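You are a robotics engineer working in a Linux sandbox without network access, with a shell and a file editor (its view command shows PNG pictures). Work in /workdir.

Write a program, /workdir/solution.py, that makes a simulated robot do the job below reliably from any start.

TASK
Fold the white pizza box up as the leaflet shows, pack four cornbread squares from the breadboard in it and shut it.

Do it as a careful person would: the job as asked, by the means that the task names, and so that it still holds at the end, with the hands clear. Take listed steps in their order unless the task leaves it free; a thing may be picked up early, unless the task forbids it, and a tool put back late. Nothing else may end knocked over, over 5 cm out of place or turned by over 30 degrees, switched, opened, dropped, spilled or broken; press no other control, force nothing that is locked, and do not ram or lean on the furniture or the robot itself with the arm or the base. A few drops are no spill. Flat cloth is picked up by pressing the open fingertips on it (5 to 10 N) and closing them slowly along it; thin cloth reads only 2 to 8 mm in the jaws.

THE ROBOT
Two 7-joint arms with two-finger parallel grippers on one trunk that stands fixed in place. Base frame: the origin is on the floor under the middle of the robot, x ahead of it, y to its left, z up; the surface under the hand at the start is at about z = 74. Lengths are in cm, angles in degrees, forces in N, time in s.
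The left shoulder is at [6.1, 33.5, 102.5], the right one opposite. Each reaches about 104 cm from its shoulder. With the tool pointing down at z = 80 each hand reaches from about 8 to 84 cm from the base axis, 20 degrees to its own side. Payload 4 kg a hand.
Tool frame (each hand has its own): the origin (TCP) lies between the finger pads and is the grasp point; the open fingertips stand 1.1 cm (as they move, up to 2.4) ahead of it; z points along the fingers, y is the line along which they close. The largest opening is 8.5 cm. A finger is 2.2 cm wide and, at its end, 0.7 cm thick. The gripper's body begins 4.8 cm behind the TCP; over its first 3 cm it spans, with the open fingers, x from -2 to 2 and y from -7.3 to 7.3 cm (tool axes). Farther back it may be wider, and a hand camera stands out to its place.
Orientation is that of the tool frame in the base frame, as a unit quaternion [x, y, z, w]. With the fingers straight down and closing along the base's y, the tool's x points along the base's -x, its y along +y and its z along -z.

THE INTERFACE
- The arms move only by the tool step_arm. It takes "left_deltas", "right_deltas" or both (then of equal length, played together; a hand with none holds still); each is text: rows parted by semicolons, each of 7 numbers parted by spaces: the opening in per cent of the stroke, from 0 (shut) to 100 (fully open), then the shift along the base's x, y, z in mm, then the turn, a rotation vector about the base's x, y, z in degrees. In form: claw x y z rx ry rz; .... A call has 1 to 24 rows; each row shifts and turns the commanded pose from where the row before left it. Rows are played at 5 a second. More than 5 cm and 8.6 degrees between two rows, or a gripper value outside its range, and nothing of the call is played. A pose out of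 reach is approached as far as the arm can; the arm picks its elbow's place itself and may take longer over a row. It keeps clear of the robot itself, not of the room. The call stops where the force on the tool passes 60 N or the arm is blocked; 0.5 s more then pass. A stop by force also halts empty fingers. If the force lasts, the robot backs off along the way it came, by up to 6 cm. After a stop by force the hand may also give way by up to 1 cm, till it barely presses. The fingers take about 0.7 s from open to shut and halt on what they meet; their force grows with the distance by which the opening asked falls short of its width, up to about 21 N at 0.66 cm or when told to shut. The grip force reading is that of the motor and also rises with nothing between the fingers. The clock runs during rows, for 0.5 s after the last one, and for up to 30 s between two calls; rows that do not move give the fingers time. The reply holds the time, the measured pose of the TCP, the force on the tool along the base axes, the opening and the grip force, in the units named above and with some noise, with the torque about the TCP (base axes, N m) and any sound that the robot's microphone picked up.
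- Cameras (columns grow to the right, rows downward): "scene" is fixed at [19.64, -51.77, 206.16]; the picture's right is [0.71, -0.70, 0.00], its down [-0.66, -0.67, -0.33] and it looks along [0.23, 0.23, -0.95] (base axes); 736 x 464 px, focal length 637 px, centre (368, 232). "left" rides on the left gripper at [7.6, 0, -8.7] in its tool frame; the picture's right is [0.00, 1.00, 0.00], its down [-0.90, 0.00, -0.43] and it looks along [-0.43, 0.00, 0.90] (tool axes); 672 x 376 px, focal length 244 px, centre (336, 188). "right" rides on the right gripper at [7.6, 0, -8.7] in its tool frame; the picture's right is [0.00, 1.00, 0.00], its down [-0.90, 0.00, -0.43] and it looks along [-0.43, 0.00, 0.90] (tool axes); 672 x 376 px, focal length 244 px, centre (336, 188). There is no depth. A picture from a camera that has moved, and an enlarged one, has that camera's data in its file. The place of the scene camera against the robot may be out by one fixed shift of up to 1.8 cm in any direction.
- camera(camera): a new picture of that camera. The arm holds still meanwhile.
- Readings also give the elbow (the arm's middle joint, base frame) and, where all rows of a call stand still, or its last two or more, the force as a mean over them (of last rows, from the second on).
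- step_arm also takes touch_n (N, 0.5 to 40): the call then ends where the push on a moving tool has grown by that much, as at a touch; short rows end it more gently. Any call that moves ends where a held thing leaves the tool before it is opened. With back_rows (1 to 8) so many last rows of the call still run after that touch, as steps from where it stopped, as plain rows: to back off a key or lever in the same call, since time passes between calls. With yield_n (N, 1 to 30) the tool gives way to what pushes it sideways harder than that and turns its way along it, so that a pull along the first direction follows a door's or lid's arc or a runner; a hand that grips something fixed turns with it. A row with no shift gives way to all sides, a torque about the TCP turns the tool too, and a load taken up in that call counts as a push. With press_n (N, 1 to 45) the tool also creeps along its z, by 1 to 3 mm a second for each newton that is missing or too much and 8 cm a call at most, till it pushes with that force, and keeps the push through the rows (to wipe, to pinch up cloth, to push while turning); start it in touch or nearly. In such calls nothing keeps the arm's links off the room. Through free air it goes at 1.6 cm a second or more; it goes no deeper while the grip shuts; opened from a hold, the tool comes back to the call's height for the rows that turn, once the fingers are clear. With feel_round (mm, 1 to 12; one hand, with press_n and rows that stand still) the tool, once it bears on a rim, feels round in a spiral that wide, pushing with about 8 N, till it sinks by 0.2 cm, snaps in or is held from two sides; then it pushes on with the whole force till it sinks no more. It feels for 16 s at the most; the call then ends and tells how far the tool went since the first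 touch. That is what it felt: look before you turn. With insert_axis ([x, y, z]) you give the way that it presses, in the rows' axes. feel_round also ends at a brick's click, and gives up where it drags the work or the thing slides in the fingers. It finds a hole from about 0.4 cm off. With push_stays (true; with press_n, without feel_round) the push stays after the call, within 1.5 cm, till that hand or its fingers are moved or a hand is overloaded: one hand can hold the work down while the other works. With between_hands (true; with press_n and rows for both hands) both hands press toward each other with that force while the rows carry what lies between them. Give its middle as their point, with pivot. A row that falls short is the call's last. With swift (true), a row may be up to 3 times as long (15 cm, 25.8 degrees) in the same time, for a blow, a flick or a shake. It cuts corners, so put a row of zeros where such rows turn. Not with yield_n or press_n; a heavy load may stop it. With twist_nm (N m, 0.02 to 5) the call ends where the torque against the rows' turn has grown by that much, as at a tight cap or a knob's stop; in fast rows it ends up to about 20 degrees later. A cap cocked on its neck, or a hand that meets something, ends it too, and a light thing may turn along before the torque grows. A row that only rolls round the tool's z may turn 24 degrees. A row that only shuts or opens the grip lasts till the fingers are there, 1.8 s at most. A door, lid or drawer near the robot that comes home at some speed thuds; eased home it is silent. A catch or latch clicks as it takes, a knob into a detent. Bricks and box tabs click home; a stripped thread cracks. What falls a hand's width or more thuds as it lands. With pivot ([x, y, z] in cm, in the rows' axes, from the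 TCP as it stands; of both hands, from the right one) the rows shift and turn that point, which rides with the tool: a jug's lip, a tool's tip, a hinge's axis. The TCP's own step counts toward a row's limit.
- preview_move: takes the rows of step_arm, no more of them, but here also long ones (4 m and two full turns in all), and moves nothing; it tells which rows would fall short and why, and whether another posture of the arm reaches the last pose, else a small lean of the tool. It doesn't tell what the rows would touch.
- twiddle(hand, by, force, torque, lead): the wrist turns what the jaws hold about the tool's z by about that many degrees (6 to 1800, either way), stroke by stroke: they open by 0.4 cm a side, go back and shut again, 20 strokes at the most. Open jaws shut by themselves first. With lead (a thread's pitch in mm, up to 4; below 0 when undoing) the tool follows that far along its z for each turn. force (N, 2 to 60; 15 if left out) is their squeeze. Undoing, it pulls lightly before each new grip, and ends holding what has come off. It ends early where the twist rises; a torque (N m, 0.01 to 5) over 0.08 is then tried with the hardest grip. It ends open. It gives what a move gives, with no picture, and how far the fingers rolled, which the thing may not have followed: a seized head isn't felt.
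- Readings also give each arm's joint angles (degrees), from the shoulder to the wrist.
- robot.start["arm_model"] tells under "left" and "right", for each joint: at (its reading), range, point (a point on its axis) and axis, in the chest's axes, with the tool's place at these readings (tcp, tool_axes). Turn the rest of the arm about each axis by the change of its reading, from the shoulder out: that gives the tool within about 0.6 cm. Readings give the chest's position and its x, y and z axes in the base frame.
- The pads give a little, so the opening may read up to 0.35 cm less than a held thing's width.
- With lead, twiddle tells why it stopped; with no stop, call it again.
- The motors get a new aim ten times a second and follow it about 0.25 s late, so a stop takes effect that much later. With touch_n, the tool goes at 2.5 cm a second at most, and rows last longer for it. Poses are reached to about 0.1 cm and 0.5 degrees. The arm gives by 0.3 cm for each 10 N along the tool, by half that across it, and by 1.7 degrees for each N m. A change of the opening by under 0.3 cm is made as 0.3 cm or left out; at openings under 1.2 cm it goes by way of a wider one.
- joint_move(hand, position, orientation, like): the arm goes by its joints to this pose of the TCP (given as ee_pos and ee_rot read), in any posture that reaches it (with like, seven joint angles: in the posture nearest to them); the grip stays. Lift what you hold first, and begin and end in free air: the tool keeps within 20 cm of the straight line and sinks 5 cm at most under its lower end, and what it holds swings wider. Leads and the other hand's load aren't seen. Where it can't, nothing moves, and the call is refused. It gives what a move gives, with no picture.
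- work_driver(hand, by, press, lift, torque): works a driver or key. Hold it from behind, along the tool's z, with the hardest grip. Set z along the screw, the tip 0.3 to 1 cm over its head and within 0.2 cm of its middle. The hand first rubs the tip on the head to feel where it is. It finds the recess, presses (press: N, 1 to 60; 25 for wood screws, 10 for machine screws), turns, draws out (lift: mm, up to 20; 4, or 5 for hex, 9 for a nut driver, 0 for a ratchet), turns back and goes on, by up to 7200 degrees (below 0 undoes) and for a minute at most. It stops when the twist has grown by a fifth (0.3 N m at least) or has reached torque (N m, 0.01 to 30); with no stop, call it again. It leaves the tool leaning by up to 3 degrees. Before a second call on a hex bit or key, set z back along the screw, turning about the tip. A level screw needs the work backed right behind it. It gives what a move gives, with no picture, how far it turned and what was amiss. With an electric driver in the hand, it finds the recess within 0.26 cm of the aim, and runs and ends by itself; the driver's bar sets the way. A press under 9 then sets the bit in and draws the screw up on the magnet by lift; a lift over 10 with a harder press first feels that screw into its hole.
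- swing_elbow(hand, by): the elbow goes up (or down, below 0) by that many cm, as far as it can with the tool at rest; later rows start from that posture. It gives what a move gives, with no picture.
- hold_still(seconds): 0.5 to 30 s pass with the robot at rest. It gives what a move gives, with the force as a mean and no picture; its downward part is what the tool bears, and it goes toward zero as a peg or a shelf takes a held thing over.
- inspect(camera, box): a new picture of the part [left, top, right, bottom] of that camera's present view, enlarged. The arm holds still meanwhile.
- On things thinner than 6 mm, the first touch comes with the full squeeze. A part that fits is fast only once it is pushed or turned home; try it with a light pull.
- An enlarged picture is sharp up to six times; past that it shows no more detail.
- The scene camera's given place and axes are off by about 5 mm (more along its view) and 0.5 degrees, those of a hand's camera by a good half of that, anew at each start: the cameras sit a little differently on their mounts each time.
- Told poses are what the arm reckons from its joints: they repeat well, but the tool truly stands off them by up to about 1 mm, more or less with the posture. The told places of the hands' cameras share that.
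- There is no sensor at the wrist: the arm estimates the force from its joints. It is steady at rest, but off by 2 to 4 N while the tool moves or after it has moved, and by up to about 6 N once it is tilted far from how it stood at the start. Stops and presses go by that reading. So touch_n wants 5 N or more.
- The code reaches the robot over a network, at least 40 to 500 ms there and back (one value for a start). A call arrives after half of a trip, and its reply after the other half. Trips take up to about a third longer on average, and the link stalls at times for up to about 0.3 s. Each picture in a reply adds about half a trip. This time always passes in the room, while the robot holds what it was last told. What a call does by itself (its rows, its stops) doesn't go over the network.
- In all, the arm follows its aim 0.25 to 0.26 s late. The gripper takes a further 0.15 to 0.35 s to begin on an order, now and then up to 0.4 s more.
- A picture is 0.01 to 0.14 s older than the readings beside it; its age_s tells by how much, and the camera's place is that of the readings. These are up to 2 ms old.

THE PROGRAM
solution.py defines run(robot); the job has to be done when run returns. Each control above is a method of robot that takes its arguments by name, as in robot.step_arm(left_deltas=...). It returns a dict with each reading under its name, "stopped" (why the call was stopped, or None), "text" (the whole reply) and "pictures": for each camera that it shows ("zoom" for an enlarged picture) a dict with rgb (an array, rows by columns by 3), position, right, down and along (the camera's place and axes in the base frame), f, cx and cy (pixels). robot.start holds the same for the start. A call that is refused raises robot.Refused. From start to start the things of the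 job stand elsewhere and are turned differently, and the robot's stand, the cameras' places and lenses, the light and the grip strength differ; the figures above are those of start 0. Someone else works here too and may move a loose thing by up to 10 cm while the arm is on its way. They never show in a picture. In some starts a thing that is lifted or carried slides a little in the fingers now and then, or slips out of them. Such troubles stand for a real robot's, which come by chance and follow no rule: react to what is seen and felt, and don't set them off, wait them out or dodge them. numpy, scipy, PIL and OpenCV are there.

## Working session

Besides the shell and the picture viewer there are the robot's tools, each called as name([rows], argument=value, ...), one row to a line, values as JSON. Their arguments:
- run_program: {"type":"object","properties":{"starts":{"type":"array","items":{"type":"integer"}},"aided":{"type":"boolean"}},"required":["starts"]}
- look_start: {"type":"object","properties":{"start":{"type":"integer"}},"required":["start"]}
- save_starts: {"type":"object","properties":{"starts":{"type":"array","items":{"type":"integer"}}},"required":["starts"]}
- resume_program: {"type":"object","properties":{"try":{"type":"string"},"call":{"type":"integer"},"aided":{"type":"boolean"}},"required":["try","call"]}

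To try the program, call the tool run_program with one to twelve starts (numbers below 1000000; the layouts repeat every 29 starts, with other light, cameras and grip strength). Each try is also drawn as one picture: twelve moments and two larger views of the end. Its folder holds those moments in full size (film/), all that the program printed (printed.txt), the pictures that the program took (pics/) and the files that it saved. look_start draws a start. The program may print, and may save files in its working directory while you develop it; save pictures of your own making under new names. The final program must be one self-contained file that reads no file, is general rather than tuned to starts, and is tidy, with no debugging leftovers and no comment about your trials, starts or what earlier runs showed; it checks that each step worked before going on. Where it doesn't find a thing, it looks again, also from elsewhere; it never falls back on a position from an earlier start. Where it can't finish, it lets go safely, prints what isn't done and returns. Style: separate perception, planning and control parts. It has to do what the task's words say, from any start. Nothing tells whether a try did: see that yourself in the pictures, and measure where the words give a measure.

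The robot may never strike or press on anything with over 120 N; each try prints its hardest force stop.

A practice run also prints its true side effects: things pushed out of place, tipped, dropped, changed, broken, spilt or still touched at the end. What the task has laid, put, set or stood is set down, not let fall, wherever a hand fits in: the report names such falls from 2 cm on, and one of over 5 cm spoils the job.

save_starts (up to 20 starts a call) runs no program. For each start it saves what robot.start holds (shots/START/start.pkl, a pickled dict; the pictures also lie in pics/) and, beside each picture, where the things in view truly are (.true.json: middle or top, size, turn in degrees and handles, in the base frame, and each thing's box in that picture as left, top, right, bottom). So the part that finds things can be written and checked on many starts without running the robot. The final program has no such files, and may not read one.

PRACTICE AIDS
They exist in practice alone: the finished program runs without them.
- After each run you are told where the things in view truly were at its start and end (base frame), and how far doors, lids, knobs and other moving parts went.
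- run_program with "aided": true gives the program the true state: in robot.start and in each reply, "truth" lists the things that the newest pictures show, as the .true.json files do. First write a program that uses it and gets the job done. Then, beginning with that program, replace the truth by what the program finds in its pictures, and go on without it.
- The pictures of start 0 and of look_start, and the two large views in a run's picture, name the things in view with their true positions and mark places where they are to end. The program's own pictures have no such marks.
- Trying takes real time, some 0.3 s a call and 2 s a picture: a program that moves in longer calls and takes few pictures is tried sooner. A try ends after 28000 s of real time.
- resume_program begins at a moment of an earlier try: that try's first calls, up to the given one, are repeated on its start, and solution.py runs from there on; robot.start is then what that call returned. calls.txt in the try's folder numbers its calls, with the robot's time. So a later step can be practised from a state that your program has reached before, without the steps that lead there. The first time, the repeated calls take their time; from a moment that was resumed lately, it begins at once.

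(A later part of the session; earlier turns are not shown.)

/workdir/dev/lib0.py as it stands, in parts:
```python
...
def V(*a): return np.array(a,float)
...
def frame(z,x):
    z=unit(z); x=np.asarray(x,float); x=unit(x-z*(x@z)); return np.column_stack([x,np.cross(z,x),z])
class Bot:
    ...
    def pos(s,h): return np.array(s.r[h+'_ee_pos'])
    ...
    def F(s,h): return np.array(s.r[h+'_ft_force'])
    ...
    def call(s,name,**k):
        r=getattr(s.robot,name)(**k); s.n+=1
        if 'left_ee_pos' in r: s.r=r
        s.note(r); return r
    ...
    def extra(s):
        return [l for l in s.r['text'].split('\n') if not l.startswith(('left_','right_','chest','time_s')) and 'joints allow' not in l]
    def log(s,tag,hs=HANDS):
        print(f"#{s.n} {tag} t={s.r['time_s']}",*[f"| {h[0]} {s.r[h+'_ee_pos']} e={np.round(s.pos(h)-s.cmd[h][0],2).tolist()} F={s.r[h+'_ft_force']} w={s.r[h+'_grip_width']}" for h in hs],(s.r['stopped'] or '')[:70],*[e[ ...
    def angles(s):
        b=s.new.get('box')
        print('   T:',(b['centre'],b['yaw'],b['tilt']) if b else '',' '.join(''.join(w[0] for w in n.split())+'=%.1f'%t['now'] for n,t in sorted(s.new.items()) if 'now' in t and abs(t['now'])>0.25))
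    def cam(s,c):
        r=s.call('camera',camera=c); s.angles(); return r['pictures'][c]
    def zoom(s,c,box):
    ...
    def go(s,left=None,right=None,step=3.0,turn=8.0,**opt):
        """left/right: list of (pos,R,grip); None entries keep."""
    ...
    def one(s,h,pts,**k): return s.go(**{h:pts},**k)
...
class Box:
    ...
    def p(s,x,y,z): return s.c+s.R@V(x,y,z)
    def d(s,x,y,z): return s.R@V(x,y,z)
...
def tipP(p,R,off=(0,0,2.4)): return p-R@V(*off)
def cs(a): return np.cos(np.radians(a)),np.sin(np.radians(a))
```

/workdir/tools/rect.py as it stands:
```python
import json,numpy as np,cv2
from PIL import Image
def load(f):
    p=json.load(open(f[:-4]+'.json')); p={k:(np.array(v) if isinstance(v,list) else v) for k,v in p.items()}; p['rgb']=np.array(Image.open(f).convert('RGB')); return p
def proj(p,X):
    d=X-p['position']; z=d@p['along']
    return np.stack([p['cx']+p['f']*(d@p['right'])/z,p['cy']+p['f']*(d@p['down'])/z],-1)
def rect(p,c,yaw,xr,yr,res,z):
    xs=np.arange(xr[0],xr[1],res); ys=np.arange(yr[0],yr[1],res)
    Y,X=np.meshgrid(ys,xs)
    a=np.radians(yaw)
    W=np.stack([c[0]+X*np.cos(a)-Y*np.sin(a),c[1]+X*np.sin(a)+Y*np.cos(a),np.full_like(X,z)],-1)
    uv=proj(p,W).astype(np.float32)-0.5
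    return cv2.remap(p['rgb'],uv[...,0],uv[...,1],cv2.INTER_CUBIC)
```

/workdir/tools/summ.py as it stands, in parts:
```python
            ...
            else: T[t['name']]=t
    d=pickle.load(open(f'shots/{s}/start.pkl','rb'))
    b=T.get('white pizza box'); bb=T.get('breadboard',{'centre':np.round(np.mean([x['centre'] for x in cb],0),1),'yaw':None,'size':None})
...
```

resume_program(try="008_start3", call=3, aided=true)

```text
start 3: the program ran to its end; ended at 74 s after 27 calls; force stops 0; side effects: pizza is still touched; picture: runs/010_start3/film.png
truly, at the start (base frame, cm): white pizza box middle [61.1, -10.9, 74.2], turned 79.0 degrees; cornbread square middle [78.0, 23.6, 76.5], turned -100.0 degrees; white pizza box inside top [61.0, -10.8, 74.3], turned 79.0 degrees; cornbread square middle [76.2, 15.8, 76.5], turned -105.0 degrees; cornbread square middle [85.2, 13.8, 76.5], turned -99.0 degrees; cornbread square middle [87.0, 21.7, 76.5], turned -103.0 degrees; white pizza box left back ear middle [47.6, -19.5, 74.2], turned to -0.0 degrees (shut 90.0, open 0.0); white pizza box left side middle [58.9, -21.8, 74.2], turned to -0.0 degrees (shut 90.0, open 0.0); white pizza box back wall middle [49.7, -8.6, 74.2], turned to -0.1 degrees (shut 90.0, open 0.0); white pizza box left lid wing middle [36.5, -16.2, 74.1], turned to 0.0 degrees (shut 90.0, open 0.0); white pizza box lid middle [38.9, -6.4, 74.1], turned to 0.1 degrees (shut 90.0, open 0.0); white pizza box right back ear middle [52.0, 2.3, 74.2], turned to -0.0 degrees (shut 90.0, open 0.0); white pizza box left front ear middle [70.4, -24.1, 74.2], turned to -0.0 degrees (shut 90.0, open 0.0); white pizza box right side middle [63.3, 0.0, 74.2], turned to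 -0.0 degrees (shut 90.0, open 0.0); white pizza box front wall middle [72.5, -13.2, 74.2], turned to -0.0 degrees (shut 90.0, open 0.0); napkin middle [65.7, 37.2, 75.8], its own corners [[69.8, 39.4, 74.1], [75.3, 33.4, 74.1], [67.2, 28.4, 74.1], [54.6, 46.0, 74.1]], 29% lying open
truly, at the end (base frame, cm): white pizza box middle [61.4, -11.0, 74.1], turned 79.0 degrees; cornbread square middle [78.0, 23.6, 76.5], turned -100.0 degrees; white pizza box inside top [61.2, -11.0, 74.3], turned 79.0 degrees; cornbread square middle [76.2, 15.8, 76.5], turned -105.0 degrees; cornbread square middle [85.2, 13.8, 76.5], turned -99.0 degrees; cornbread square middle [87.0, 21.7, 76.5], turned -103.0 degrees; white pizza box left side middle [59.2, -22.0, 74.1], turned to 0.0 degrees (shut 90.0, open 0.0); white pizza box right side middle [63.6, -0.1, 74.2], turned to 0.0 degrees (shut 90.0, open 0.0); white pizza box front wall middle [72.8, -13.3, 74.2], turned to 0.0 degrees (shut 90.0, open 0.0); white pizza box back wall middle [50.0, -8.8, 74.1], turned to 0.0 degrees (shut 90.0, open 0.0); white pizza box left back ear middle [47.9, -19.7, 74.2], turned to 0.0 degrees (shut 90.0, open 0.0); white pizza box left front ear middle [70.7, -24.2, 74.2], turned to 0.0 degrees (shut 90.0, open 0.0); white pizza box wall top middle [75.5, -13.9, 74.2], turned to -0.0 degrees (shut 90.0, open 0.0); white pizza box right back ear middle [52.2, 2.1, 74.2], turned to 0.0 degrees (shut 90.0, open 0.0); white pizza box right front ear middle [75.1, -2.5, 74.2], turned to 0.0 degrees (shut 90.0, open 0.0); white pizza box inner wall middle [78.2, -14.4, 74.2], turned to -0.0 degrees (shut 90.0, open 0.0)
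truly, parts that move: white pizza box left back ear turns from 90 (shut) to 0 (open) degrees: -0 at the start, -0 to -0 on the way, 0 at the end; white pizza box left side turns from 90 (shut) to 0 (open) degrees: -0 at the start, -0 to -0 on the way, 0 at the end; white pizza box back wall turns from 90 (shut) to 0 (open) degrees: -0.1 at the start, -0.1 to 0 on the way, 0 at the end; white pizza box left lid wing turns from 90 (shut) to 0 (open) degrees: 0 at the start, 0 to 0 on the way, 0 at the end; white pizza box lid turns from 90 (shut) to 0 (open) degrees: 0.1 at the start, 0.1 to 0.1 on the way, 0.1 at the end; white pizza box right back ear turns from 90 (shut) to 0 (open) degrees: -0 at the start, -0 to -0 on the way, 0 at the end; white pizza box left front ear turns from 90 (shut) to 0 (open) degrees: -0 at the start, -0 to -0 on the way, 0 at the end; white pizza box right side turns from 90 (shut) to 0 (open) degrees: -0 at the start, -0 to -0 on the way, 0 at the end
#2 press t=15.4 | l [61.58, -9.29, 76.84] e=[0.03, -0.1, 1.11] F=[-7.6, 3.9, 23.3] w=0.0 | r [58.22, -25.87, 76.41] e=[0.02, -0.07, 0.06] F=[0.7, 1.1, 0.1] w=0.0 
#3 edge t=17.4 | l [61.59, -9.3, 76.84] e=[0.04, -0.11, 1.11] F=[-7.3, 3.9, 23.2] w=0.0 | r [58.69, -24.31, 76.68] e=[0.16, -0.18, 0.33] F=[1.3, -1.3, 5.2] w=0.0 
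[0.995, -0.101, -0.001, 0.003] [ 0.99505557 -0.09931975  0.         -0.        ]
#4 a20 t=19.7 | l [61.6, -9.3, 76.84] e=[0.05, -0.11, 1.11] F=[-7.4, 3.6, 23.4] w=0.0 | r [58.65, -24.04, 78.19] e=[0.08, -0.11, 0.09] F=[1.3, 1.1, 0.4] w=0.0 
   T: ([61.2, -10.9, 74.1], 79.0, 0) 
#6 a45 t=22.1 | l [61.62, -9.3, 76.84] e=[0.07, -0.11, 1.11] F=[-7.1, 3.4, 23.2] w=0.0 | r [58.72, -23.37, 79.58] e=[0.01, -0.1, -0.09] F=[0.4, 1.1, 2.0] w=0.0 
   T: ([61.2, -11.0, 74.1], 79.0, 0) 
#8 a70 t=23.8 | l [61.63, -9.31, 76.84] e=[0.08, -0.12, 1.11] F=[-6.7, 3.5, 23.2] w=0.0 | r [58.99, -22.33, 80.39] e=[0.08, -0.09, 0.02] F=[-0.5, 1.1, 0.5] w=0.0 
   T: ([61.3, -11.0, 74.1], 79.0, 0) 
#10 a90 t=25.4 | l [61.63, -9.32, 76.84] e=[0.08, -0.13, 1.11] F=[-7.0, 3.6, 23.3] w=0.0 | r [59.2, -21.16, 80.1] e=[0.05, -0.1, 0.02] F=[0.0, 1.7, 1.5] w=0.0 
   T: ([61.3, -11.0, 74.1], 79.0, 0) 
#12 back25 t=27.7 | r [58.28, -25.64, 78.7] e=[0.05, -0.04, 0.04] F=[-0.2, 0.6, 0.7] w=0.0 
   T: ([61.3, -11.0, 74.1], 79.0, 0) 
#14 a120 t=32.1 | l [61.66, -9.33, 76.84] e=[0.11, -0.14, 1.11] F=[-6.3, 2.4, 22.5] w=0.0 | r [59.61, -19.19, 79.76] e=[0.06, -0.11, 0.13] F=[0.8, 0.7, 0.3] w=0.0 
   T: ([61.3, -11.0, 74.1], 79.0, 0) 
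#16 back45 t=35.4 | r [58.59, -24.37, 78.8] e=[0.09, -0.07, 0.14] F=[0.3, 0.4, 0.4] w=0.0 
   T: ([61.3, -11.0, 74.1], 79.0, 0) 
#18 a140 t=39.7 | l [61.67, -9.36, 76.86] e=[0.12, -0.17, 1.13] F=[-6.0, 2.3, 22.6] w=0.0 | r [59.81, -18.12, 78.84] e=[0.04, -0.12, 0.06] F=[-0.6, 0.3, 1.6] w=0.0 
   T: ([61.3, -11.0, 74.1], 79.0, 0) 
#20 back60 t=43.7 | r [58.8, -23.46, 78.77] e=[0.1, -0.14, 0.11] F=[0.1, 1.5, 1.2] w=0.0 
   T: ([61.3, -11.0, 74.1], 79.0, 0) 
#22 a160 t=48.6 | l [61.69, -9.38, 76.86] e=[0.14, -0.19, 1.13] F=[-5.6, 1.8, 22.4] w=0.0 | r [60.01, -17.34, 77.65] e=[0.1, -0.06, 0.05] F=[-0.7, 0.2, 0.8] w=0.0 
   T: ([61.3, -11.0, 74.1], 79.0, 0) 
#24 back70 t=53.5 | r [58.99, -22.78, 78.75] e=[0.16, -0.12, 0.09] F=[-0.4, 1.1, 0.8] w=0.0 
   T: ([61.3, -11.0, 74.1], 79.0, 0) 
   T: ([61.4, -11.0, 74.1], 79.0, 0)
```

```bash
cd /workdir && cat > dev/e5.py <<'EOF'
def run(robot):
    b=Bot(robot); B=Box(61.2,-10.9,78.6); h='right'
    b.cam('right')
    R=frame(D,B.d(0,-1,0)); E=(0,0.6*np.sign(R[:,1]@B.d(1,0,0)),2.4)
    def P(x,z): return (tipP(B.p(-x,0,z),R,E),R,0)
    def L(tag):
        q=B.R.T@(b.pos(h)+b.R(h)@V(*E)-B.c); f=B.R.T@b.F(h)
        print(f"{tag}: x={-q[0]:.2f} z={q[2]:.2f} Fx={f[0]:.1f} Fz={f[2]:.1f} w={b.r[h+'_grip_width']} ls={b.new.get('left side',{}).get('now')}")
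    for z,lift in ((-0.05,0),(-0.3,1)):
        b.one(h,[P(14.4,0.8),P(14.4,z),P(13.8,z)],step=0.4); L('near')
        for x in np.arange(13.6,12.55,-0.15):
            b.one(h,[P(x,z)]*2); L(f'cmd {x:.2f}')
        if lift:
            for zz in np.arange(-0.1,1.6,0.2): b.one(h,[P(12.7,zz)]); L(f'up {zz:.1f}')
        else: b.one(h,[P(14.0,0.3)],step=0.4)
EOF
./mk dev/lib0.py dev/e5.py
```

```text
(no output)
```

resume_program(try="010_start3", call=5, aided=true)

```text
start 3: the program ran to its end; ended at 42 s after 27 calls; force stops 0; side effects: pizza is still touched; picture: runs/011_start3/film.png
truly, at the start (base frame, cm): white pizza box middle [61.1, -10.9, 74.2], turned 79.0 degrees; cornbread square middle [78.0, 23.6, 76.5], turned -100.0 degrees; white pizza box inside top [61.0, -10.8, 74.3], turned 79.0 degrees; cornbread square middle [76.2, 15.8, 76.5], turned -105.0 degrees; cornbread square middle [85.2, 13.8, 76.5], turned -99.0 degrees; cornbread square middle [87.0, 21.7, 76.5], turned -103.0 degrees; white pizza box left back ear middle [47.6, -19.5, 74.2], turned to -0.0 degrees (shut 90.0, open 0.0); white pizza box left side middle [58.9, -21.8, 74.2], turned to -0.0 degrees (shut 90.0, open 0.0); white pizza box back wall middle [49.7, -8.6, 74.2], turned to -0.1 degrees (shut 90.0, open 0.0); white pizza box left lid wing middle [36.5, -16.2, 74.1], turned to 0.0 degrees (shut 90.0, open 0.0); white pizza box lid middle [38.9, -6.4, 74.1], turned to 0.1 degrees (shut 90.0, open 0.0); white pizza box right back ear middle [52.0, 2.3, 74.2], turned to -0.0 degrees (shut 90.0, open 0.0); white pizza box left front ear middle [70.4, -24.1, 74.2], turned to -0.0 degrees (shut 90.0, open 0.0); white pizza box right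 side middle [63.3, 0.0, 74.2], turned to -0.0 degrees (shut 90.0, open 0.0); white pizza box front wall middle [72.5, -13.2, 74.2], turned to -0.0 degrees (shut 90.0, open 0.0); napkin middle [65.7, 37.2, 75.8], its own corners [[69.8, 39.4, 74.1], [75.3, 33.4, 74.1], [67.2, 28.4, 74.1], [54.6, 46.0, 74.1]], 29% lying open
truly, at the end (base frame, cm): white pizza box middle [61.3, -10.9, 74.1], turned 78.0 degrees; cornbread square middle [78.0, 23.6, 76.5], turned -100.0 degrees; white pizza box inside top [61.1, -10.9, 74.3], turned 78.0 degrees; cornbread square middle [76.2, 15.8, 76.5], turned -105.0 degrees; cornbread square middle [85.2, 13.8, 76.5], turned -99.0 degrees; cornbread square middle [87.0, 21.7, 76.5], turned -103.0 degrees; white pizza box left side middle [59.1, -21.8, 74.2], turned to 0.1 degrees (shut 90.0, open 0.0); white pizza box right side middle [63.5, 0.0, 74.2], turned to 0.0 degrees (shut 90.0, open 0.0); white pizza box front wall middle [72.7, -13.3, 74.2], turned to 0.0 degrees (shut 90.0, open 0.0); white pizza box back wall middle [49.9, -8.6, 74.1], turned to 0.0 degrees (shut 90.0, open 0.0); white pizza box left back ear middle [47.8, -19.5, 74.2], turned to 0.0 degrees (shut 90.0, open 0.0); white pizza box left front ear middle [70.6, -24.2, 74.2], turned to 0.0 degrees (shut 90.0, open 0.0); white pizza box wall top middle [75.4, -13.8, 74.2], turned to -0.0 degrees (shut 90.0, open 0.0); white pizza box right back ear middle [52.2, 2.2, 74.2], turned to 0.0 degrees (shut 90.0, open 0.0); white pizza box right front ear middle [75.0, -2.4, 74.2], turned to 0.0 degrees (shut 90.0, open 0.0); white pizza box inner wall middle [78.1, -14.4, 74.2], turned to -0.0 degrees (shut 90.0, open 0.0)
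truly, parts that move: white pizza box left back ear turns from 90 (shut) to 0 (open) degrees: -0 at the start, -0 to -0 on the way, 0 at the end; white pizza box left side turns from 90 (shut) to 0 (open) degrees: -0 at the start, -0 to 11.7 on the way, 0.1 at the end; white pizza box back wall turns from 90 (shut) to 0 (open) degrees: -0.1 at the start, -0.1 to 0 on the way, 0 at the end; white pizza box left lid wing turns from 90 (shut) to 0 (open) degrees: 0 at the start, 0 to 0 on the way, 0 at the end; white pizza box lid turns from 90 (shut) to 0 (open) degrees: 0.1 at the start, 0.1 to 0.1 on the way, 0.1 at the end; white pizza box right back ear turns from 90 (shut) to 0 (open) degrees: -0 at the start, -0 to -0 on the way, 0 at the end; white pizza box left front ear turns from 90 (shut) to 0 (open) degrees: -0 at the start, -0 to -0 on the way, 0 at the end; white pizza box right side turns from 90 (shut) to 0 (open) degrees: -0 at the start, -0 to -0 on the way, 0 at the end
   T: ([61.2, -10.9, 74.1], 79.0, 0) 
near: x=13.85 z=0.00 Fx=-0.9 Fz=2.6 w=0.0 ls=0.0
cmd 13.60: x=13.64 z=0.02 Fx=-0.6 Fz=3.3 w=0.0 ls=0.0
cmd 13.45: x=13.58 z=0.00 Fx=-1.7 Fz=3.7 w=0.0 ls=-0.0
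cmd 13.30: x=13.57 z=-0.00 Fx=-3.6 Fz=3.7 w=0.0 ls=-0.0
cmd 13.15: x=13.55 z=-0.00 Fx=-4.8 Fz=4.0 w=0.0 ls=-0.0
cmd 13.00: x=13.53 z=-0.00 Fx=-6.2 Fz=4.2 w=0.0 ls=-0.0
cmd 12.85: x=13.51 z=-0.00 Fx=-7.3 Fz=4.4 w=0.0 ls=-0.0
cmd 12.70: x=13.45 z=-0.02 Fx=-9.5 Fz=4.8 w=0.0 ls=-0.0
near: x=14.05 z=-0.01 Fx=-2.5 Fz=6.5 w=0.0 ls=0.7
cmd 13.60: x=13.80 z=-0.01 Fx=-2.4 Fz=6.5 w=0.0 ls=0.7
cmd 13.45: x=13.69 z=-0.01 Fx=-2.5 Fz=6.3 w=0.0 ls=0.7
cmd 13.30: x=13.59 z=-0.02 Fx=-3.7 Fz=5.8 w=0.0 ls=0.6
cmd 13.15: x=13.58 z=-0.02 Fx=-4.9 Fz=6.1 w=0.0 ls=0.6
cmd 13.00: x=13.55 z=-0.02 Fx=-7.1 Fz=6.5 w=0.0 ls=0.6
cmd 12.85: x=13.53 z=-0.01 Fx=-8.5 Fz=6.8 w=0.0 ls=0.6
cmd 12.70: x=13.52 z=-0.02 Fx=-9.6 Fz=7.0 w=0.0 ls=0.6
up -0.1: x=13.50 z=-0.02 Fx=-9.1 Fz=3.6 w=0.0 ls=0.6
up 0.1: x=13.49 z=0.00 Fx=-8.5 Fz=0.3 w=0.0 ls=0.8
up 0.3: x=13.49 z=0.13 Fx=-8.9 Fz=-0.1 w=0.0 ls=2.2
up 0.5: x=13.49 z=0.31 Fx=-9.1 Fz=-0.8 w=0.0 ls=4.3
up 0.7: x=13.48 z=0.44 Fx=-8.7 Fz=-1.4 w=0.0 ls=6.0
up 0.9: x=13.43 z=0.68 Fx=-8.5 Fz=-1.3 w=0.0 ls=8.6
up 1.1: x=13.41 z=0.86 Fx=-7.4 Fz=-1.9 w=0.0 ls=10.5
up 1.3: x=13.36 z=1.05 Fx=-7.3 Fz=-2.0 w=0.0 ls=11.7
up 1.5: x=12.71 z=1.50 Fx=0.2 Fz=-0.5 w=0.0 ls=0.1
```

```bash
cd /workdir && head -8 runs/010_start3/calls.txt
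```

```text
1 5.4 s step_arm
2 9.2 s step_arm
3 10.9 s step_arm
4 14.1 s step_arm
5 15.4 s step_arm
6 17.4 s step_arm
7 19.7 s step_arm
8 19.8 s camera
```

```bash
cd /workdir && cat > dev/e5.py <<'EOF'
def run(robot):
    b=Bot(robot); B=Box(61.2,-10.9,78.6); h='right'
    b.cam('right')
    R=frame(D,B.d(0,-1,0)); E=(0,0.6*np.sign(R[:,1]@B.d(1,0,0)),2.4)
    def P(x,z): return (tipP(B.p(-x,0,z),R,E),R,0)
    def L(tag):
        q=B.R.T@(b.pos(h)+b.R(h)@V(*E)-B.c); f=B.R.T@b.F(h)
        print(f"{tag}: x={-q[0]:.2f} z={q[2]:.2f} Fx={f[0]:.1f} Fz={f[2]:.1f} ls={b.new.get('left side',{}).get('now')} {b.new['box']['centre']} {b.new['box']['tilt']}")
    z=-0.25
    b.one(h,[P(14.4,0.8),P(14.4,z),P(13.0,z),P(12.0,z)],step=0.25); L('near')
    for zz in np.arange(0.2,4.1,0.3):
        b.one(h,[P(8.65+np.sqrt(4.95**2-zz**2)-1.6,zz)],step=0.2); L(f'up {zz:.1f}')
    b.one(h,[P(14.4,3)],step=0.5); L('off')
EOF
./mk dev/lib0.py dev/e5.py
```

```text
(no output)
```

resume_program(try="010_start3", call=5, aided=true)

```text
start 3: the program ran to its end; ended at 36 s after 16 calls; force stops 0; side effects: pizza is still touched; picture: runs/012_start3/film.png
truly, at the start (base frame, cm): white pizza box middle [61.1, -10.9, 74.2], turned 79.0 degrees; cornbread square middle [78.0, 23.6, 76.5], turned -100.0 degrees; white pizza box inside top [61.0, -10.8, 74.3], turned 79.0 degrees; cornbread square middle [76.2, 15.8, 76.5], turned -105.0 degrees; cornbread square middle [85.2, 13.8, 76.5], turned -99.0 degrees; cornbread square middle [87.0, 21.7, 76.5], turned -103.0 degrees; white pizza box left back ear middle [47.6, -19.5, 74.2], turned to -0.0 degrees (shut 90.0, open 0.0); white pizza box left side middle [58.9, -21.8, 74.2], turned to -0.0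 degrees (shut 90.0, open 0.0); white pizza box back wall middle [49.7, -8.6, 74.2], turned to -0.1 degrees (shut 90.0, open 0.0); white pizza box left lid wing middle [36.5, -16.2, 74.1], turned to 0.0 degrees (shut 90.0, open 0.0); white pizza box lid middle [38.9, -6.4, 74.1], turned to 0.1 degrees (shut 90.0, open 0.0); white pizza box right back ear middle [52.0, 2.3, 74.2], turned to -0.0 degrees (shut 90.0, open 0.0); white pizza box left front ear middle [70.4, -24.1, 74.2], turned to -0.0 degrees (shut 90.0, open 0.0); white pizza box right side middle [63.3, 0.0, 74.2], turned to -0.0 degrees (shut 90.0, open 0.0); white pizza box front wall middle [72.5, -13.2, 74.2], turned to -0.0 degrees (shut 90.0, open 0.0); napkin middle [65.7, 37.2, 75.8], its own corners [[69.8, 39.4, 74.1], [75.3, 33.4, 74.1], [67.2, 28.4, 74.1], [54.6, 46.0, 74.1]], 29% lying open
truly, at the end (base frame, cm): white pizza box middle [61.5, -10.6, 74.1], turned 78.0 degrees; cornbread square middle [78.0, 23.6, 76.5], turned -100.0 degrees; white pizza box inside top [61.3, -10.6, 74.3], turned 78.0 degrees; cornbread square middle [76.2, 15.8, 76.5], turned -105.0 degrees; cornbread square middle [85.2, 13.8, 76.5], turned -99.0 degrees; cornbread square middle [87.0, 21.7, 76.5], turned -103.0 degrees; white pizza box left side middle [59.2, -21.3, 75.2], turned to 24.7 degrees (shut 90.0, open 0.0); white pizza box right side middle [63.8, 0.2, 74.2], turned to 0.0 degrees (shut 90.0, open 0.0); white pizza box front wall middle [72.9, -13.0, 74.2], turned to 0.0 degrees (shut 90.0, open 0.0); white pizza box back wall middle [50.1, -8.3, 74.1], turned to 0.0 degrees (shut 90.0, open 0.0); white pizza box left back ear middle [47.9, -18.9, 75.2], turned to 0.0 degrees (shut 90.0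, open 0.0); white pizza box left front ear middle [70.7, -23.7, 75.2], turned to 0.0 degrees (shut 90.0, open 0.0); white pizza box wall top middle [75.6, -13.6, 74.2], turned to -0.0 degrees (shut 90.0, open 0.0); white pizza box right back ear middle [52.4, 2.6, 74.2], turned to 0.0 degrees (shut 90.0, open 0.0); white pizza box right front ear middle [75.2, -2.2, 74.2], turned to 0.0 degrees (shut 90.0, open 0.0); white pizza box inner wall middle [78.3, -14.2, 74.2], turned to -0.0 degrees (shut 90.0, open 0.0)
truly, parts that move: white pizza box left back ear turns from 90 (shut) to 0 (open) degrees: -0 at the start, -0 to -0 on the way, 0 at the end; white pizza box left side turns from 90 (shut) to 0 (open) degrees: -0 at the start, -0 to 55.7 on the way, 24.7 at the end; white pizza box back wall turns from 90 (shut) to 0 (open) degrees: -0.1 at the start, -0.1 to 0 on the way, 0 at the end; white pizza box left lid wing turns from 90 (shut) to 0 (open) degrees: 0 at the start, 0 to 0 on the way, 0 at the end; white pizza box lid turns from 90 (shut) to 0 (open) degrees: 0.1 at the start, 0.1 to 0.1 on the way, 0.1 at the end; white pizza box right back ear turns from 90 (shut) to 0 (open) degrees: -0 at the start, -0 to -0 on the way, 0 at the end; white pizza box left front ear turns from 90 (shut) to 0 (open) degrees: -0 at the start, -0 to -0 on the way, 0 at the end; white pizza box right side turns from 90 (shut) to 0 (open) degrees: -0 at the start, -0 to -0 on the way, 0 at the end
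   T: ([61.2, -10.9, 74.1], 79.0, 0) 
near: x=13.20 z=-0.01 Fx=-13.9 Fz=8.3 ls=-0.0 [61.4, -10.7, 74.1] 0
up 0.2: x=13.18 z=-0.00 Fx=-13.0 Fz=1.1 ls=0.0 [61.4, -10.7, 74.1] 0
up 0.5: x=13.15 z=0.29 Fx=-12.5 Fz=0.6 ls=3.6 [61.4, -10.7, 74.1] 0
up 0.8: x=13.12 z=0.55 Fx=-12.5 Fz=0.4 ls=6.7 [61.4, -10.7, 74.1] 0
up 1.1: x=13.07 z=0.84 Fx=-11.7 Fz=-0.4 ls=10.2 [61.4, -10.7, 74.1] 0
up 1.4: x=12.99 z=1.15 Fx=-11.2 Fz=-0.5 ls=13.7 [61.4, -10.7, 74.1] 0
up 1.7: x=12.87 z=1.43 Fx=-12.0 Fz=0.2 ls=17.5 [61.4, -10.7, 74.1] 0
up 2.0: x=12.75 z=1.78 Fx=-12.7 Fz=1.6 ls=21.9 [61.5, -10.7, 74.1] 0
up 2.3: x=12.53 z=2.23 Fx=-12.4 Fz=2.1 ls=27.2 [61.5, -10.6, 74.1] 0
up 2.6: x=12.36 z=2.56 Fx=-11.9 Fz=2.9 ls=32.1 [61.5, -10.6, 74.1] 0
up 2.9: x=12.13 z=2.87 Fx=-11.4 Fz=3.1 ls=36.6 [61.5, -10.6, 74.1] 0
up 3.2: x=11.78 z=3.29 Fx=-10.4 Fz=4.6 ls=42.8 [61.5, -10.6, 74.1] 0
up 3.5: x=11.45 z=3.65 Fx=-8.8 Fz=5.6 ls=48.8 [61.5, -10.6, 74.1] 0
up 3.8: x=10.97 z=4.01 Fx=-8.5 Fz=6.6 ls=55.7 [61.5, -10.6, 74.1] 0
off: x=14.28 z=3.02 Fx=0.3 Fz=-0.2 ls=24.7 [61.5, -10.6, 74.1] 0
```

```bash
cd /workdir
tail -2 runs/012_start3/calls.txt; cat > dev/e6.py <<'EOF'
def run(robot):
    b=Bot(robot); B=Box(61.5,-10.6,78.3); h='right'
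    b.cam('right')
    def RR(a): c,s=cs(a); return frame(B.d(s,0,-c),B.d(0,-1,0))
    E=(0,0.6*np.sign(RR(0)[:,1]@B.d(1,0,0)),2.4)
    def P(x,z,a=0): return (tipP(B.p(-x,0,z),RR(a),E),RR(a),0)
    def L(tag):
        q=B.R.T@(b.pos(h)+b.R(h)@V(*E)-B.c); f=B.R.T@b.F(h)
        print(f"{tag}: x={-q[0]:.2f} z={q[2]:.2f} Fx={f[0]:.1f} Fz={f[2]:.1f} ls={b.new.get('left side',{}).get('now')} {b.new['box']['centre']} {b.new['box']['tilt']}",*b.extra())
    def W(th,r=4.0):
        c,s=cs(th); return P(8.65+r*c+0.16*s,0.16+r*s-0.16*c,np.interp(th,[30,110,150],[45,45,25]))
    b.one(h,[P(15,1.5,45),P(14,1.3,45)]); L('wedge')
    prev=30
    for top in (70,90,110,125,140,155,170):
        b.one(h,[W(t) for t in np.arange(prev,top+1,5)]); L(f'to {top}')
        prev=max(30,top-65)
        b.one(h,[W(t) for t in np.arange(top,prev-1,-5)]); L(f'back')
        if top in (110,140):
            b.call('hold_still',seconds=15); L('later')
    b.call('hold_still',seconds=30); L('later'); b.cam('right')
EOF
./mk dev/lib0.py dev/e6.py
```

```text
20 33.1 s step_arm
21 35.5 s step_arm
```

resume_program(try="012_start3", call=21, aided=true)

```text
start 3: the program ran to its end; ended at 147 s after 20 calls; force stops 0; side effects: pizza is still touched; pizza left side is still touched; picture: runs/013_start3/film.png
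truly, at the start (base frame, cm): white pizza box middle [61.1, -10.9, 74.2], turned 79.0 degrees; cornbread square middle [78.0, 23.6, 76.5], turned -100.0 degrees; white pizza box inside top [61.0, -10.8, 74.3], turned 79.0 degrees; cornbread square middle [76.2, 15.8, 76.5], turned -105.0 degrees; cornbread square middle [85.2, 13.8, 76.5], turned -99.0 degrees; cornbread square middle [87.0, 21.7, 76.5], turned -103.0 degrees; white pizza box left back ear middle [47.6, -19.5, 74.2], turned to -0.0 degrees (shut 90.0, open 0.0); white pizza box left side middle [58.9, -21.8, 74.2], turned to -0.0 degrees (shut 90.0, open 0.0); white pizza box back wall middle [49.7, -8.6, 74.2], turned to -0.1 degrees (shut 90.0, open 0.0); white pizza box left lid wing middle [36.5, -16.2, 74.1], turned to 0.0 degrees (shut 90.0, open 0.0); white pizza box lid middle [38.9, -6.4, 74.1], turned to 0.1 degrees (shut 90.0, open 0.0); white pizza box right back ear middle [52.0, 2.3, 74.2], turned to -0.0 degrees (shut 90.0, open 0.0); white pizza box left front ear middle [70.4, -24.1, 74.2], turned to -0.0 degrees (shut 90.0, open 0.0); white pizza box right side middle [63.3, 0.0, 74.2], turned to -0.0 degrees (shut 90.0, open 0.0); white pizza box front wall middle [72.5, -13.2, 74.2], turned to -0.0 degrees (shut 90.0, open 0.0); napkin middle [65.7, 37.2, 75.8], its own corners [[69.8, 39.4, 74.1], [75.3, 33.4, 74.1], [67.2, 28.4, 74.1], [54.6, 46.0, 74.1]], 29% lying open
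truly, at the end (base frame, cm): white pizza box middle [61.6, -10.8, 74.1], turned 78.0 degrees; cornbread square middle [78.0, 23.6, 76.5], turned -100.0 degrees; white pizza box inside top [61.4, -10.7, 74.3], turned 78.0 degrees; cornbread square middle [76.2, 15.8, 76.5], turned -105.0 degrees; cornbread square middle [85.2, 13.8, 76.5], turned -99.0 degrees; cornbread square middle [87.0, 21.7, 76.5], turned -103.0 degrees; white pizza box left side middle [60.0, -18.6, 76.5], turned to 105.0 degrees (shut 90.0, open 0.0); white pizza box right side middle [63.8, 0.1, 74.2], turned to 0.0 degrees (shut 90.0, open 0.0); white pizza box left back ear middle [48.8, -17.7, 76.9], turned to -31.4 degrees (shut 90.0, open 0.0); white pizza box left front ear middle [70.8, -22.3, 76.9], turned to -31.4 degrees (shut 90.0, open 0.0); white pizza box front wall middle [73.0, -13.1, 74.2], turned to 0.0 degrees (shut 90.0, open 0.0); white pizza box back wall middle [50.2, -8.4, 74.1], turned to 0.0 degrees (shut 90.0, open 0.0); white pizza box wall top middle [75.7, -13.6, 74.2], turned to -0.0 degrees (shut 90.0, open 0.0); white pizza box right front ear middle [75.3, -2.2, 74.2], turned to 0.0 degrees (shut 90.0, open 0.0); white pizza box right back ear middle [52.5, 2.4, 74.2], turned to 0.0 degrees (shut 90.0, open 0.0); white pizza box inner wall middle [78.4, -14.2, 74.2], turned to -0.0 degrees (shut 90.0, open 0.0)
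truly, parts that move: white pizza box left back ear turns from 90 (shut) to 0 (open) degrees: -0 at the start, -39.1 to -0 on the way, -31.4 at the end; white pizza box left side turns from 90 (shut) to 0 (open) degrees: -0 at the start, -0 to 150.6 on the way, 105 at the end; white pizza box back wall turns from 90 (shut) to 0 (open) degrees: -0.1 at the start, -0.1 to 0 on the way, 0 at the end; white pizza box left lid wing turns from 90 (shut) to 0 (open) degrees: 0 at the start, 0 to 0 on the way, 0 at the end; white pizza box lid turns from 90 (shut) to 0 (open) degrees: 0.1 at the start, 0.1 to 0.1 on the way, 0.1 at the end; white pizza box right back ear turns from 90 (shut) to 0 (open) degrees: -0 at the start, -0 to -0 on the way, 0 at the end; white pizza box left front ear turns from 90 (shut) to 0 (open) degrees: -0 at the start, -39.1 to -0 on the way, -31.4 at the end; white pizza box right side turns from 90 (shut) to 0 (open) degrees: -0 at the start, -0 to -0 on the way, 0 at the end
   T: ([61.5, -10.6, 74.1], 78.0, 0) ls=24.7
wedge: x=14.03 z=1.29 Fx=0.9 Fz=1.8 ls=24.7 [61.5, -10.6, 74.1] 0
to 70: x=10.61 z=4.02 Fx=-6.6 Fz=6.0 ls=63.8 [61.5, -10.6, 74.1] 0
back: x=12.55 z=2.21 Fx=-5.2 Fz=6.0 ls=32.8 [61.5, -10.6, 74.1] 0
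to 90: x=9.07 z=4.34 Fx=-3.9 Fz=4.3 ls=84.9 [61.5, -10.6, 74.1] 0
back: x=12.55 z=2.20 Fx=-5.1 Fz=6.4 ls=36.2 [61.5, -10.6, 74.1] 0
to 110: x=7.64 z=4.12 Fx=-1.9 Fz=4.8 ls=104.9 [61.5, -10.6, 74.1] 0
back: x=11.66 z=2.83 Fx=2.4 Fz=2.0 ls=52.5 [61.5, -10.6, 74.1] 0
later: x=11.63 z=2.83 Fx=2.5 Fz=2.0 ls=52.5 [61.5, -10.7, 74.1] 0
to 125: x=6.61 z=3.63 Fx=-2.8 Fz=2.7 ls=122.1 [61.6, -10.7, 74.1] 0
back: x=10.78 z=3.51 Fx=1.0 Fz=3.3 ls=64.4 [61.6, -10.7, 74.1] 0
to 140: x=5.86 z=3.01 Fx=-4.5 Fz=5.4 ls=135.3 [61.6, -10.7, 74.1] 0
back: x=9.85 z=3.98 Fx=1.6 Fz=3.0 ls=76.9 [61.6, -10.7, 74.1] 0
later: x=9.84 z=3.98 Fx=1.2 Fz=3.0 ls=77.2 [61.6, -10.7, 74.1] 0
to 155: x=5.58 z=2.57 Fx=-9.2 Fz=12.8 ls=142.9 [61.6, -10.7, 74.1] 0
back: x=8.90 z=4.16 Fx=0.3 Fz=1.6 ls=89.1 [61.6, -10.7, 74.1] 0
to 170: x=5.26 z=2.18 Fx=-10.3 Fz=23.8 ls=150.6 [61.6, -10.7, 74.1] 0
back: x=7.77 z=4.05 Fx=1.8 Fz=2.2 ls=105.1 [61.6, -10.7, 74.1] 0
later: x=7.78 z=4.06 Fx=1.2 Fz=2.0 ls=105.0 [61.6, -10.8, 74.1] 0
   T: ([61.6, -10.8, 74.1], 78.0, 0) lbe=-31.4 lfe=-31.4 ls=105.0
```

```bash
cd /workdir
python3 - <<'EOF'
import sys,pickle,json; sys.path.insert(0,'tools')
from rect import *
tiles=[]
for s in range(29):
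    d=pickle.load(open(f'shots/{s}/start.pkl','rb')); p=d['pictures']['scene']
    a=rect(p,[0,0],180,(-115,-5),(-60,100),0.45,74)
    a=np.ascontiguousarray(a)
    for x in range(20,115,20): v=int((115-x)/0.45); cv2.line(a,(0,v),(8,v),(0,255,255),1); cv2.putText(a,str(x),(8,v+4),0,0.35,(0,255,255),1)
    for y in range(-80,60,20): u=int((60-y)/0.45); cv2.line(a,(u,0),(u,8),(0,255,255),1); cv2.putText(a,str(y),(u-8,18),0,0.35,(0,255,255),1)
    cv2.putText(a,str(s),(310,235),0,0.7,(255,255,0),2)
    tiles.append(a)
tiles.append(np.zeros_like(a))
Image.fromarray(np.vstack([np.hstack(tiles[i*5:i*5+5]) for i in range(6)])).save('work/a.png')
EOF
```

```text
(no output)
```

View /workdir/work/a.png

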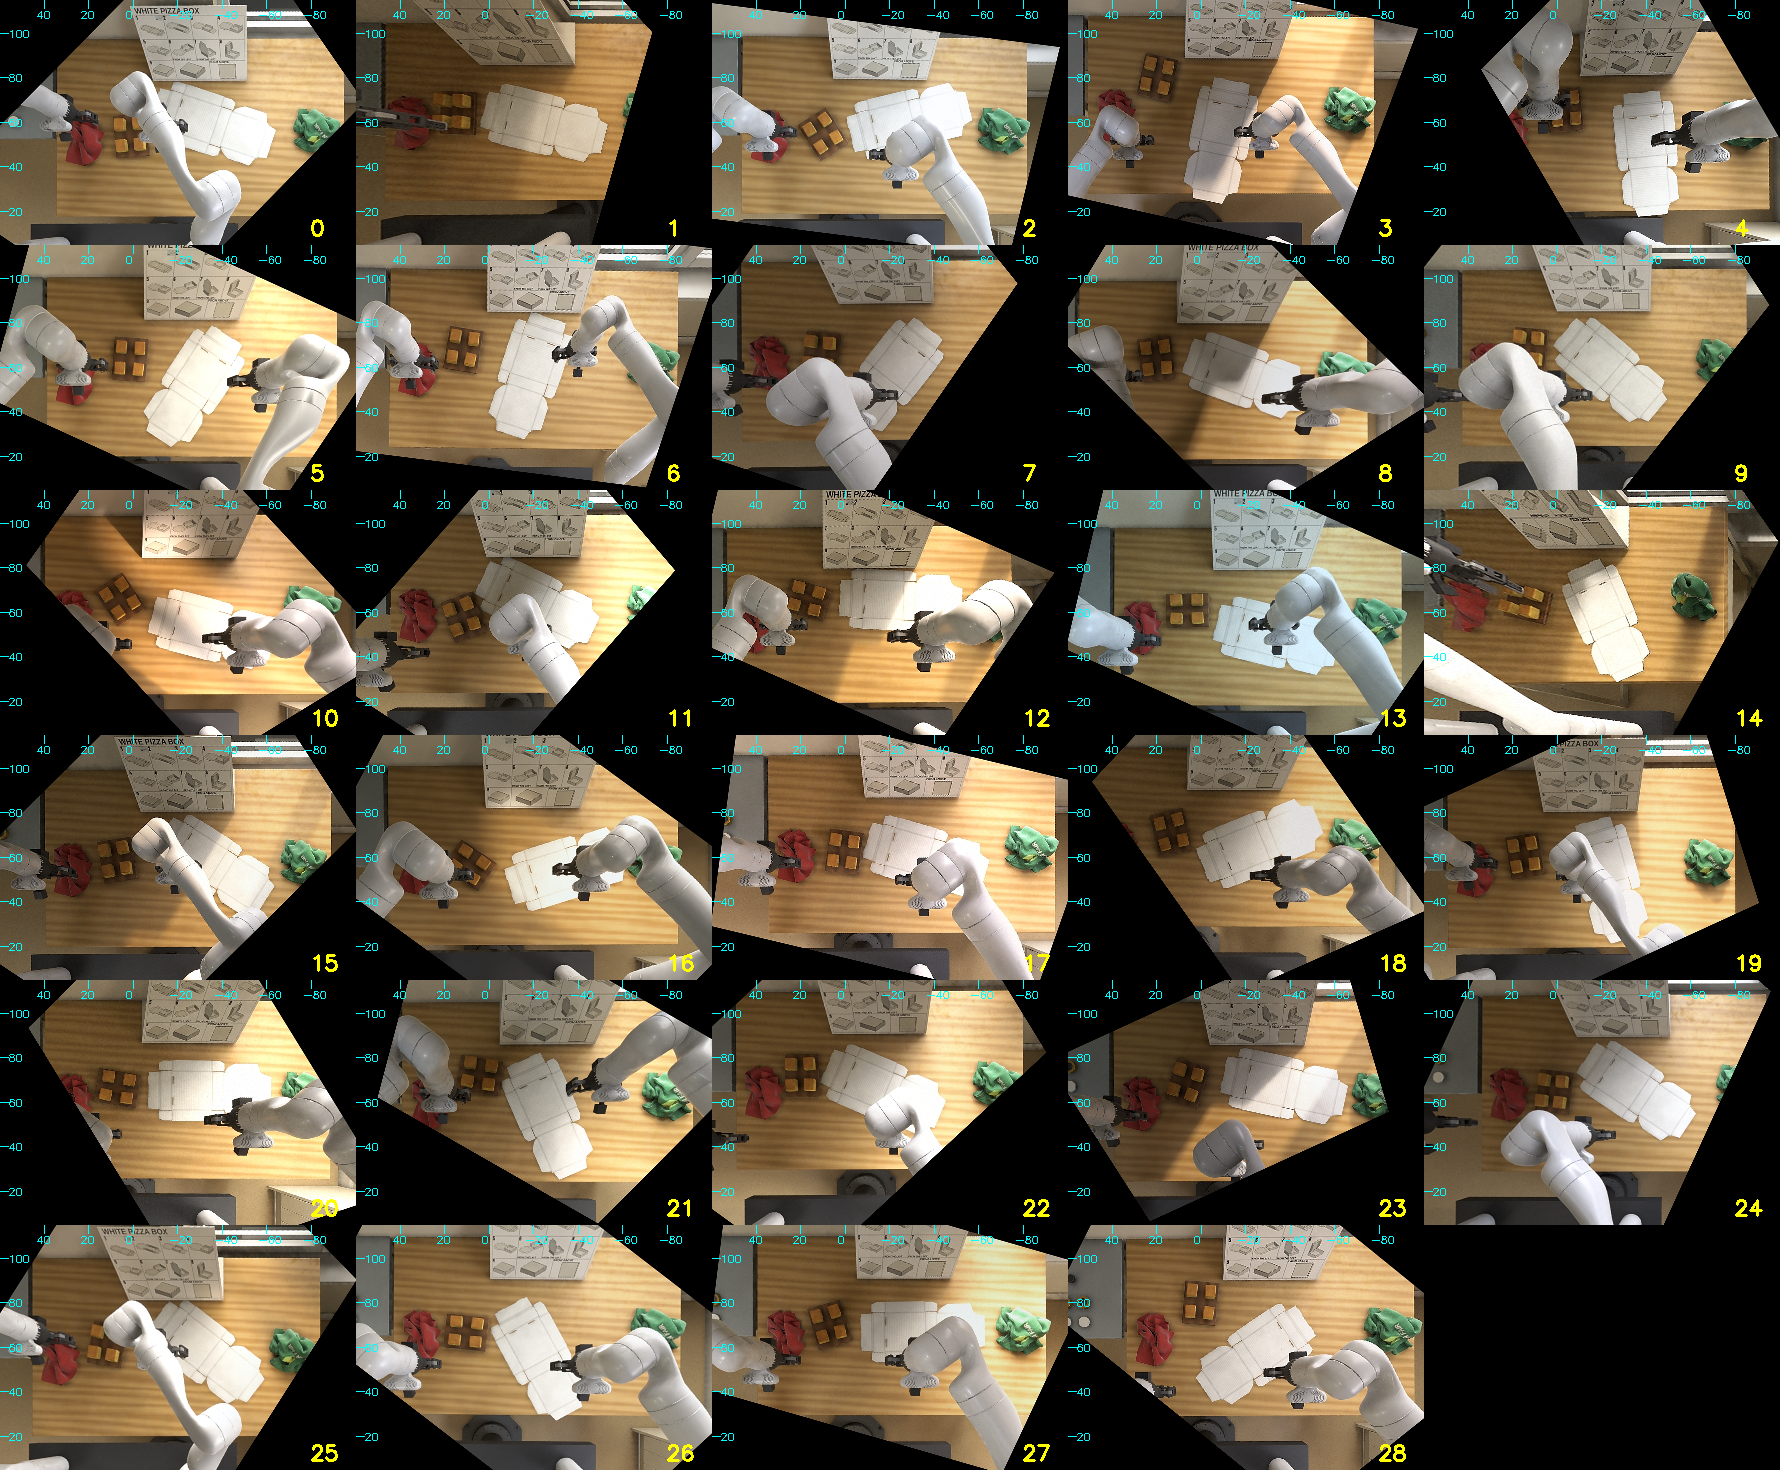

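```bash
cd /workdir
cat > tools/kin.py <<'EOF'
import numpy as np,pickle
from scipy.spatial.transform import Rotation as Rot
from scipy.optimize import least_squares
M=pickle.load(open('/workdir/shots/0/start.pkl','rb'))['arm_model']; CH=np.array([0,0,102.47])
def rod(a,t):
    K=np.array([[0,-a[2],a[1]],[a[2],0,-a[0]],[-a[1],a[0],0]]); return np.eye(3)+np.sin(t)*K+(1-np.cos(t))*K@K
def fk(h,q):
    m=M[h]; R=np.eye(3); t=np.zeros(3); pts=[]
    for a,p,q0,qi in zip(m['axis'],m['point'],m['at'],q):
        a=np.array(a)/np.linalg.norm(a); p=np.array(p); pts.append(R@p+t+CH)
        Ri=rod(a,np.radians(qi-q0)); t=t+R@(p-Ri@p); R=R@Ri
    return R@np.array(m['tcp'])+t+CH,R@np.array(m['tool_axes']).T,pts
def ik(h,p,R,q0=None):
    m=M[h]; lo,hi=np.array(m['range'],float).T
    if q0 is None: q0=np.array([0,30,-10,85,0,70,0.])
    def f(q):
        a,Ra,pts=fk(h,q); return np.r_[a-p,30*Rot.from_matrix(Ra@R.T).as_rotvec(),0.002*(q-q0)*[1,1,1,1,1,1,0.01]]
    s=least_squares(f,np.clip(q0,lo+1,hi-1),bounds=(lo,hi)); return s.x,np.linalg.norm(s.fun[:6])
EOF
cat > dev/e7.py <<'EOF'
def run(robot):
    b=Bot(robot); t=b.truth['box']; B=Box(*t['centre'][:2],t['yaw']); h='right'
    b.go(left=[(V(45,25,104),frame(D,[0,-1,0]),0),(V(45,25,104),frame(D,[1,0,0]),0)],right=[(V(48,-25,100),frame(D,[0,1,0]),100),(V(48,-25,100),frame(D,[1,0,0]),100)])
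    b.cam('scene')
    def P(B,z): R=frame(D,B.d(-1,0,0)); return (tipP(B.p(0,4,z),R,(0,0,1.1)),R,100)
    b.one(h,[P(B,5),P(B,1)]); b.one(h,[P(B,-0.1)]*2,step=0.4); b.log('press',[h]); b.angles()
    B1=Box(B.c[0]-10,B.c[1]-3,B.yaw); b.one(h,[P(B1,-0.1)],step=1); b.log('shift',[h]); b.angles()
    B2=Box(B.c[0]-12,B.c[1]-3,B.yaw+25); b.one(h,[P(B2,-0.1)],step=1,turn=3); b.log('turn',[h]); b.angles(); print(B2.c,B2.yaw)
    b.one(h,[P(B2,-0.5)]*2); b.log('press',[h])
    B3=Box(B.c[0]-14,B.c[1]-3,B.yaw); b.one(h,[P(B3,-0.5)],step=1,turn=3); b.log('turn',[h]); b.angles(); print(B3.c,B3.yaw)
    b.one(h,[P(B3,5)]); b.angles()
EOF
./mk dev/lib0.py dev/e7.py
```

```text
(no output)
```

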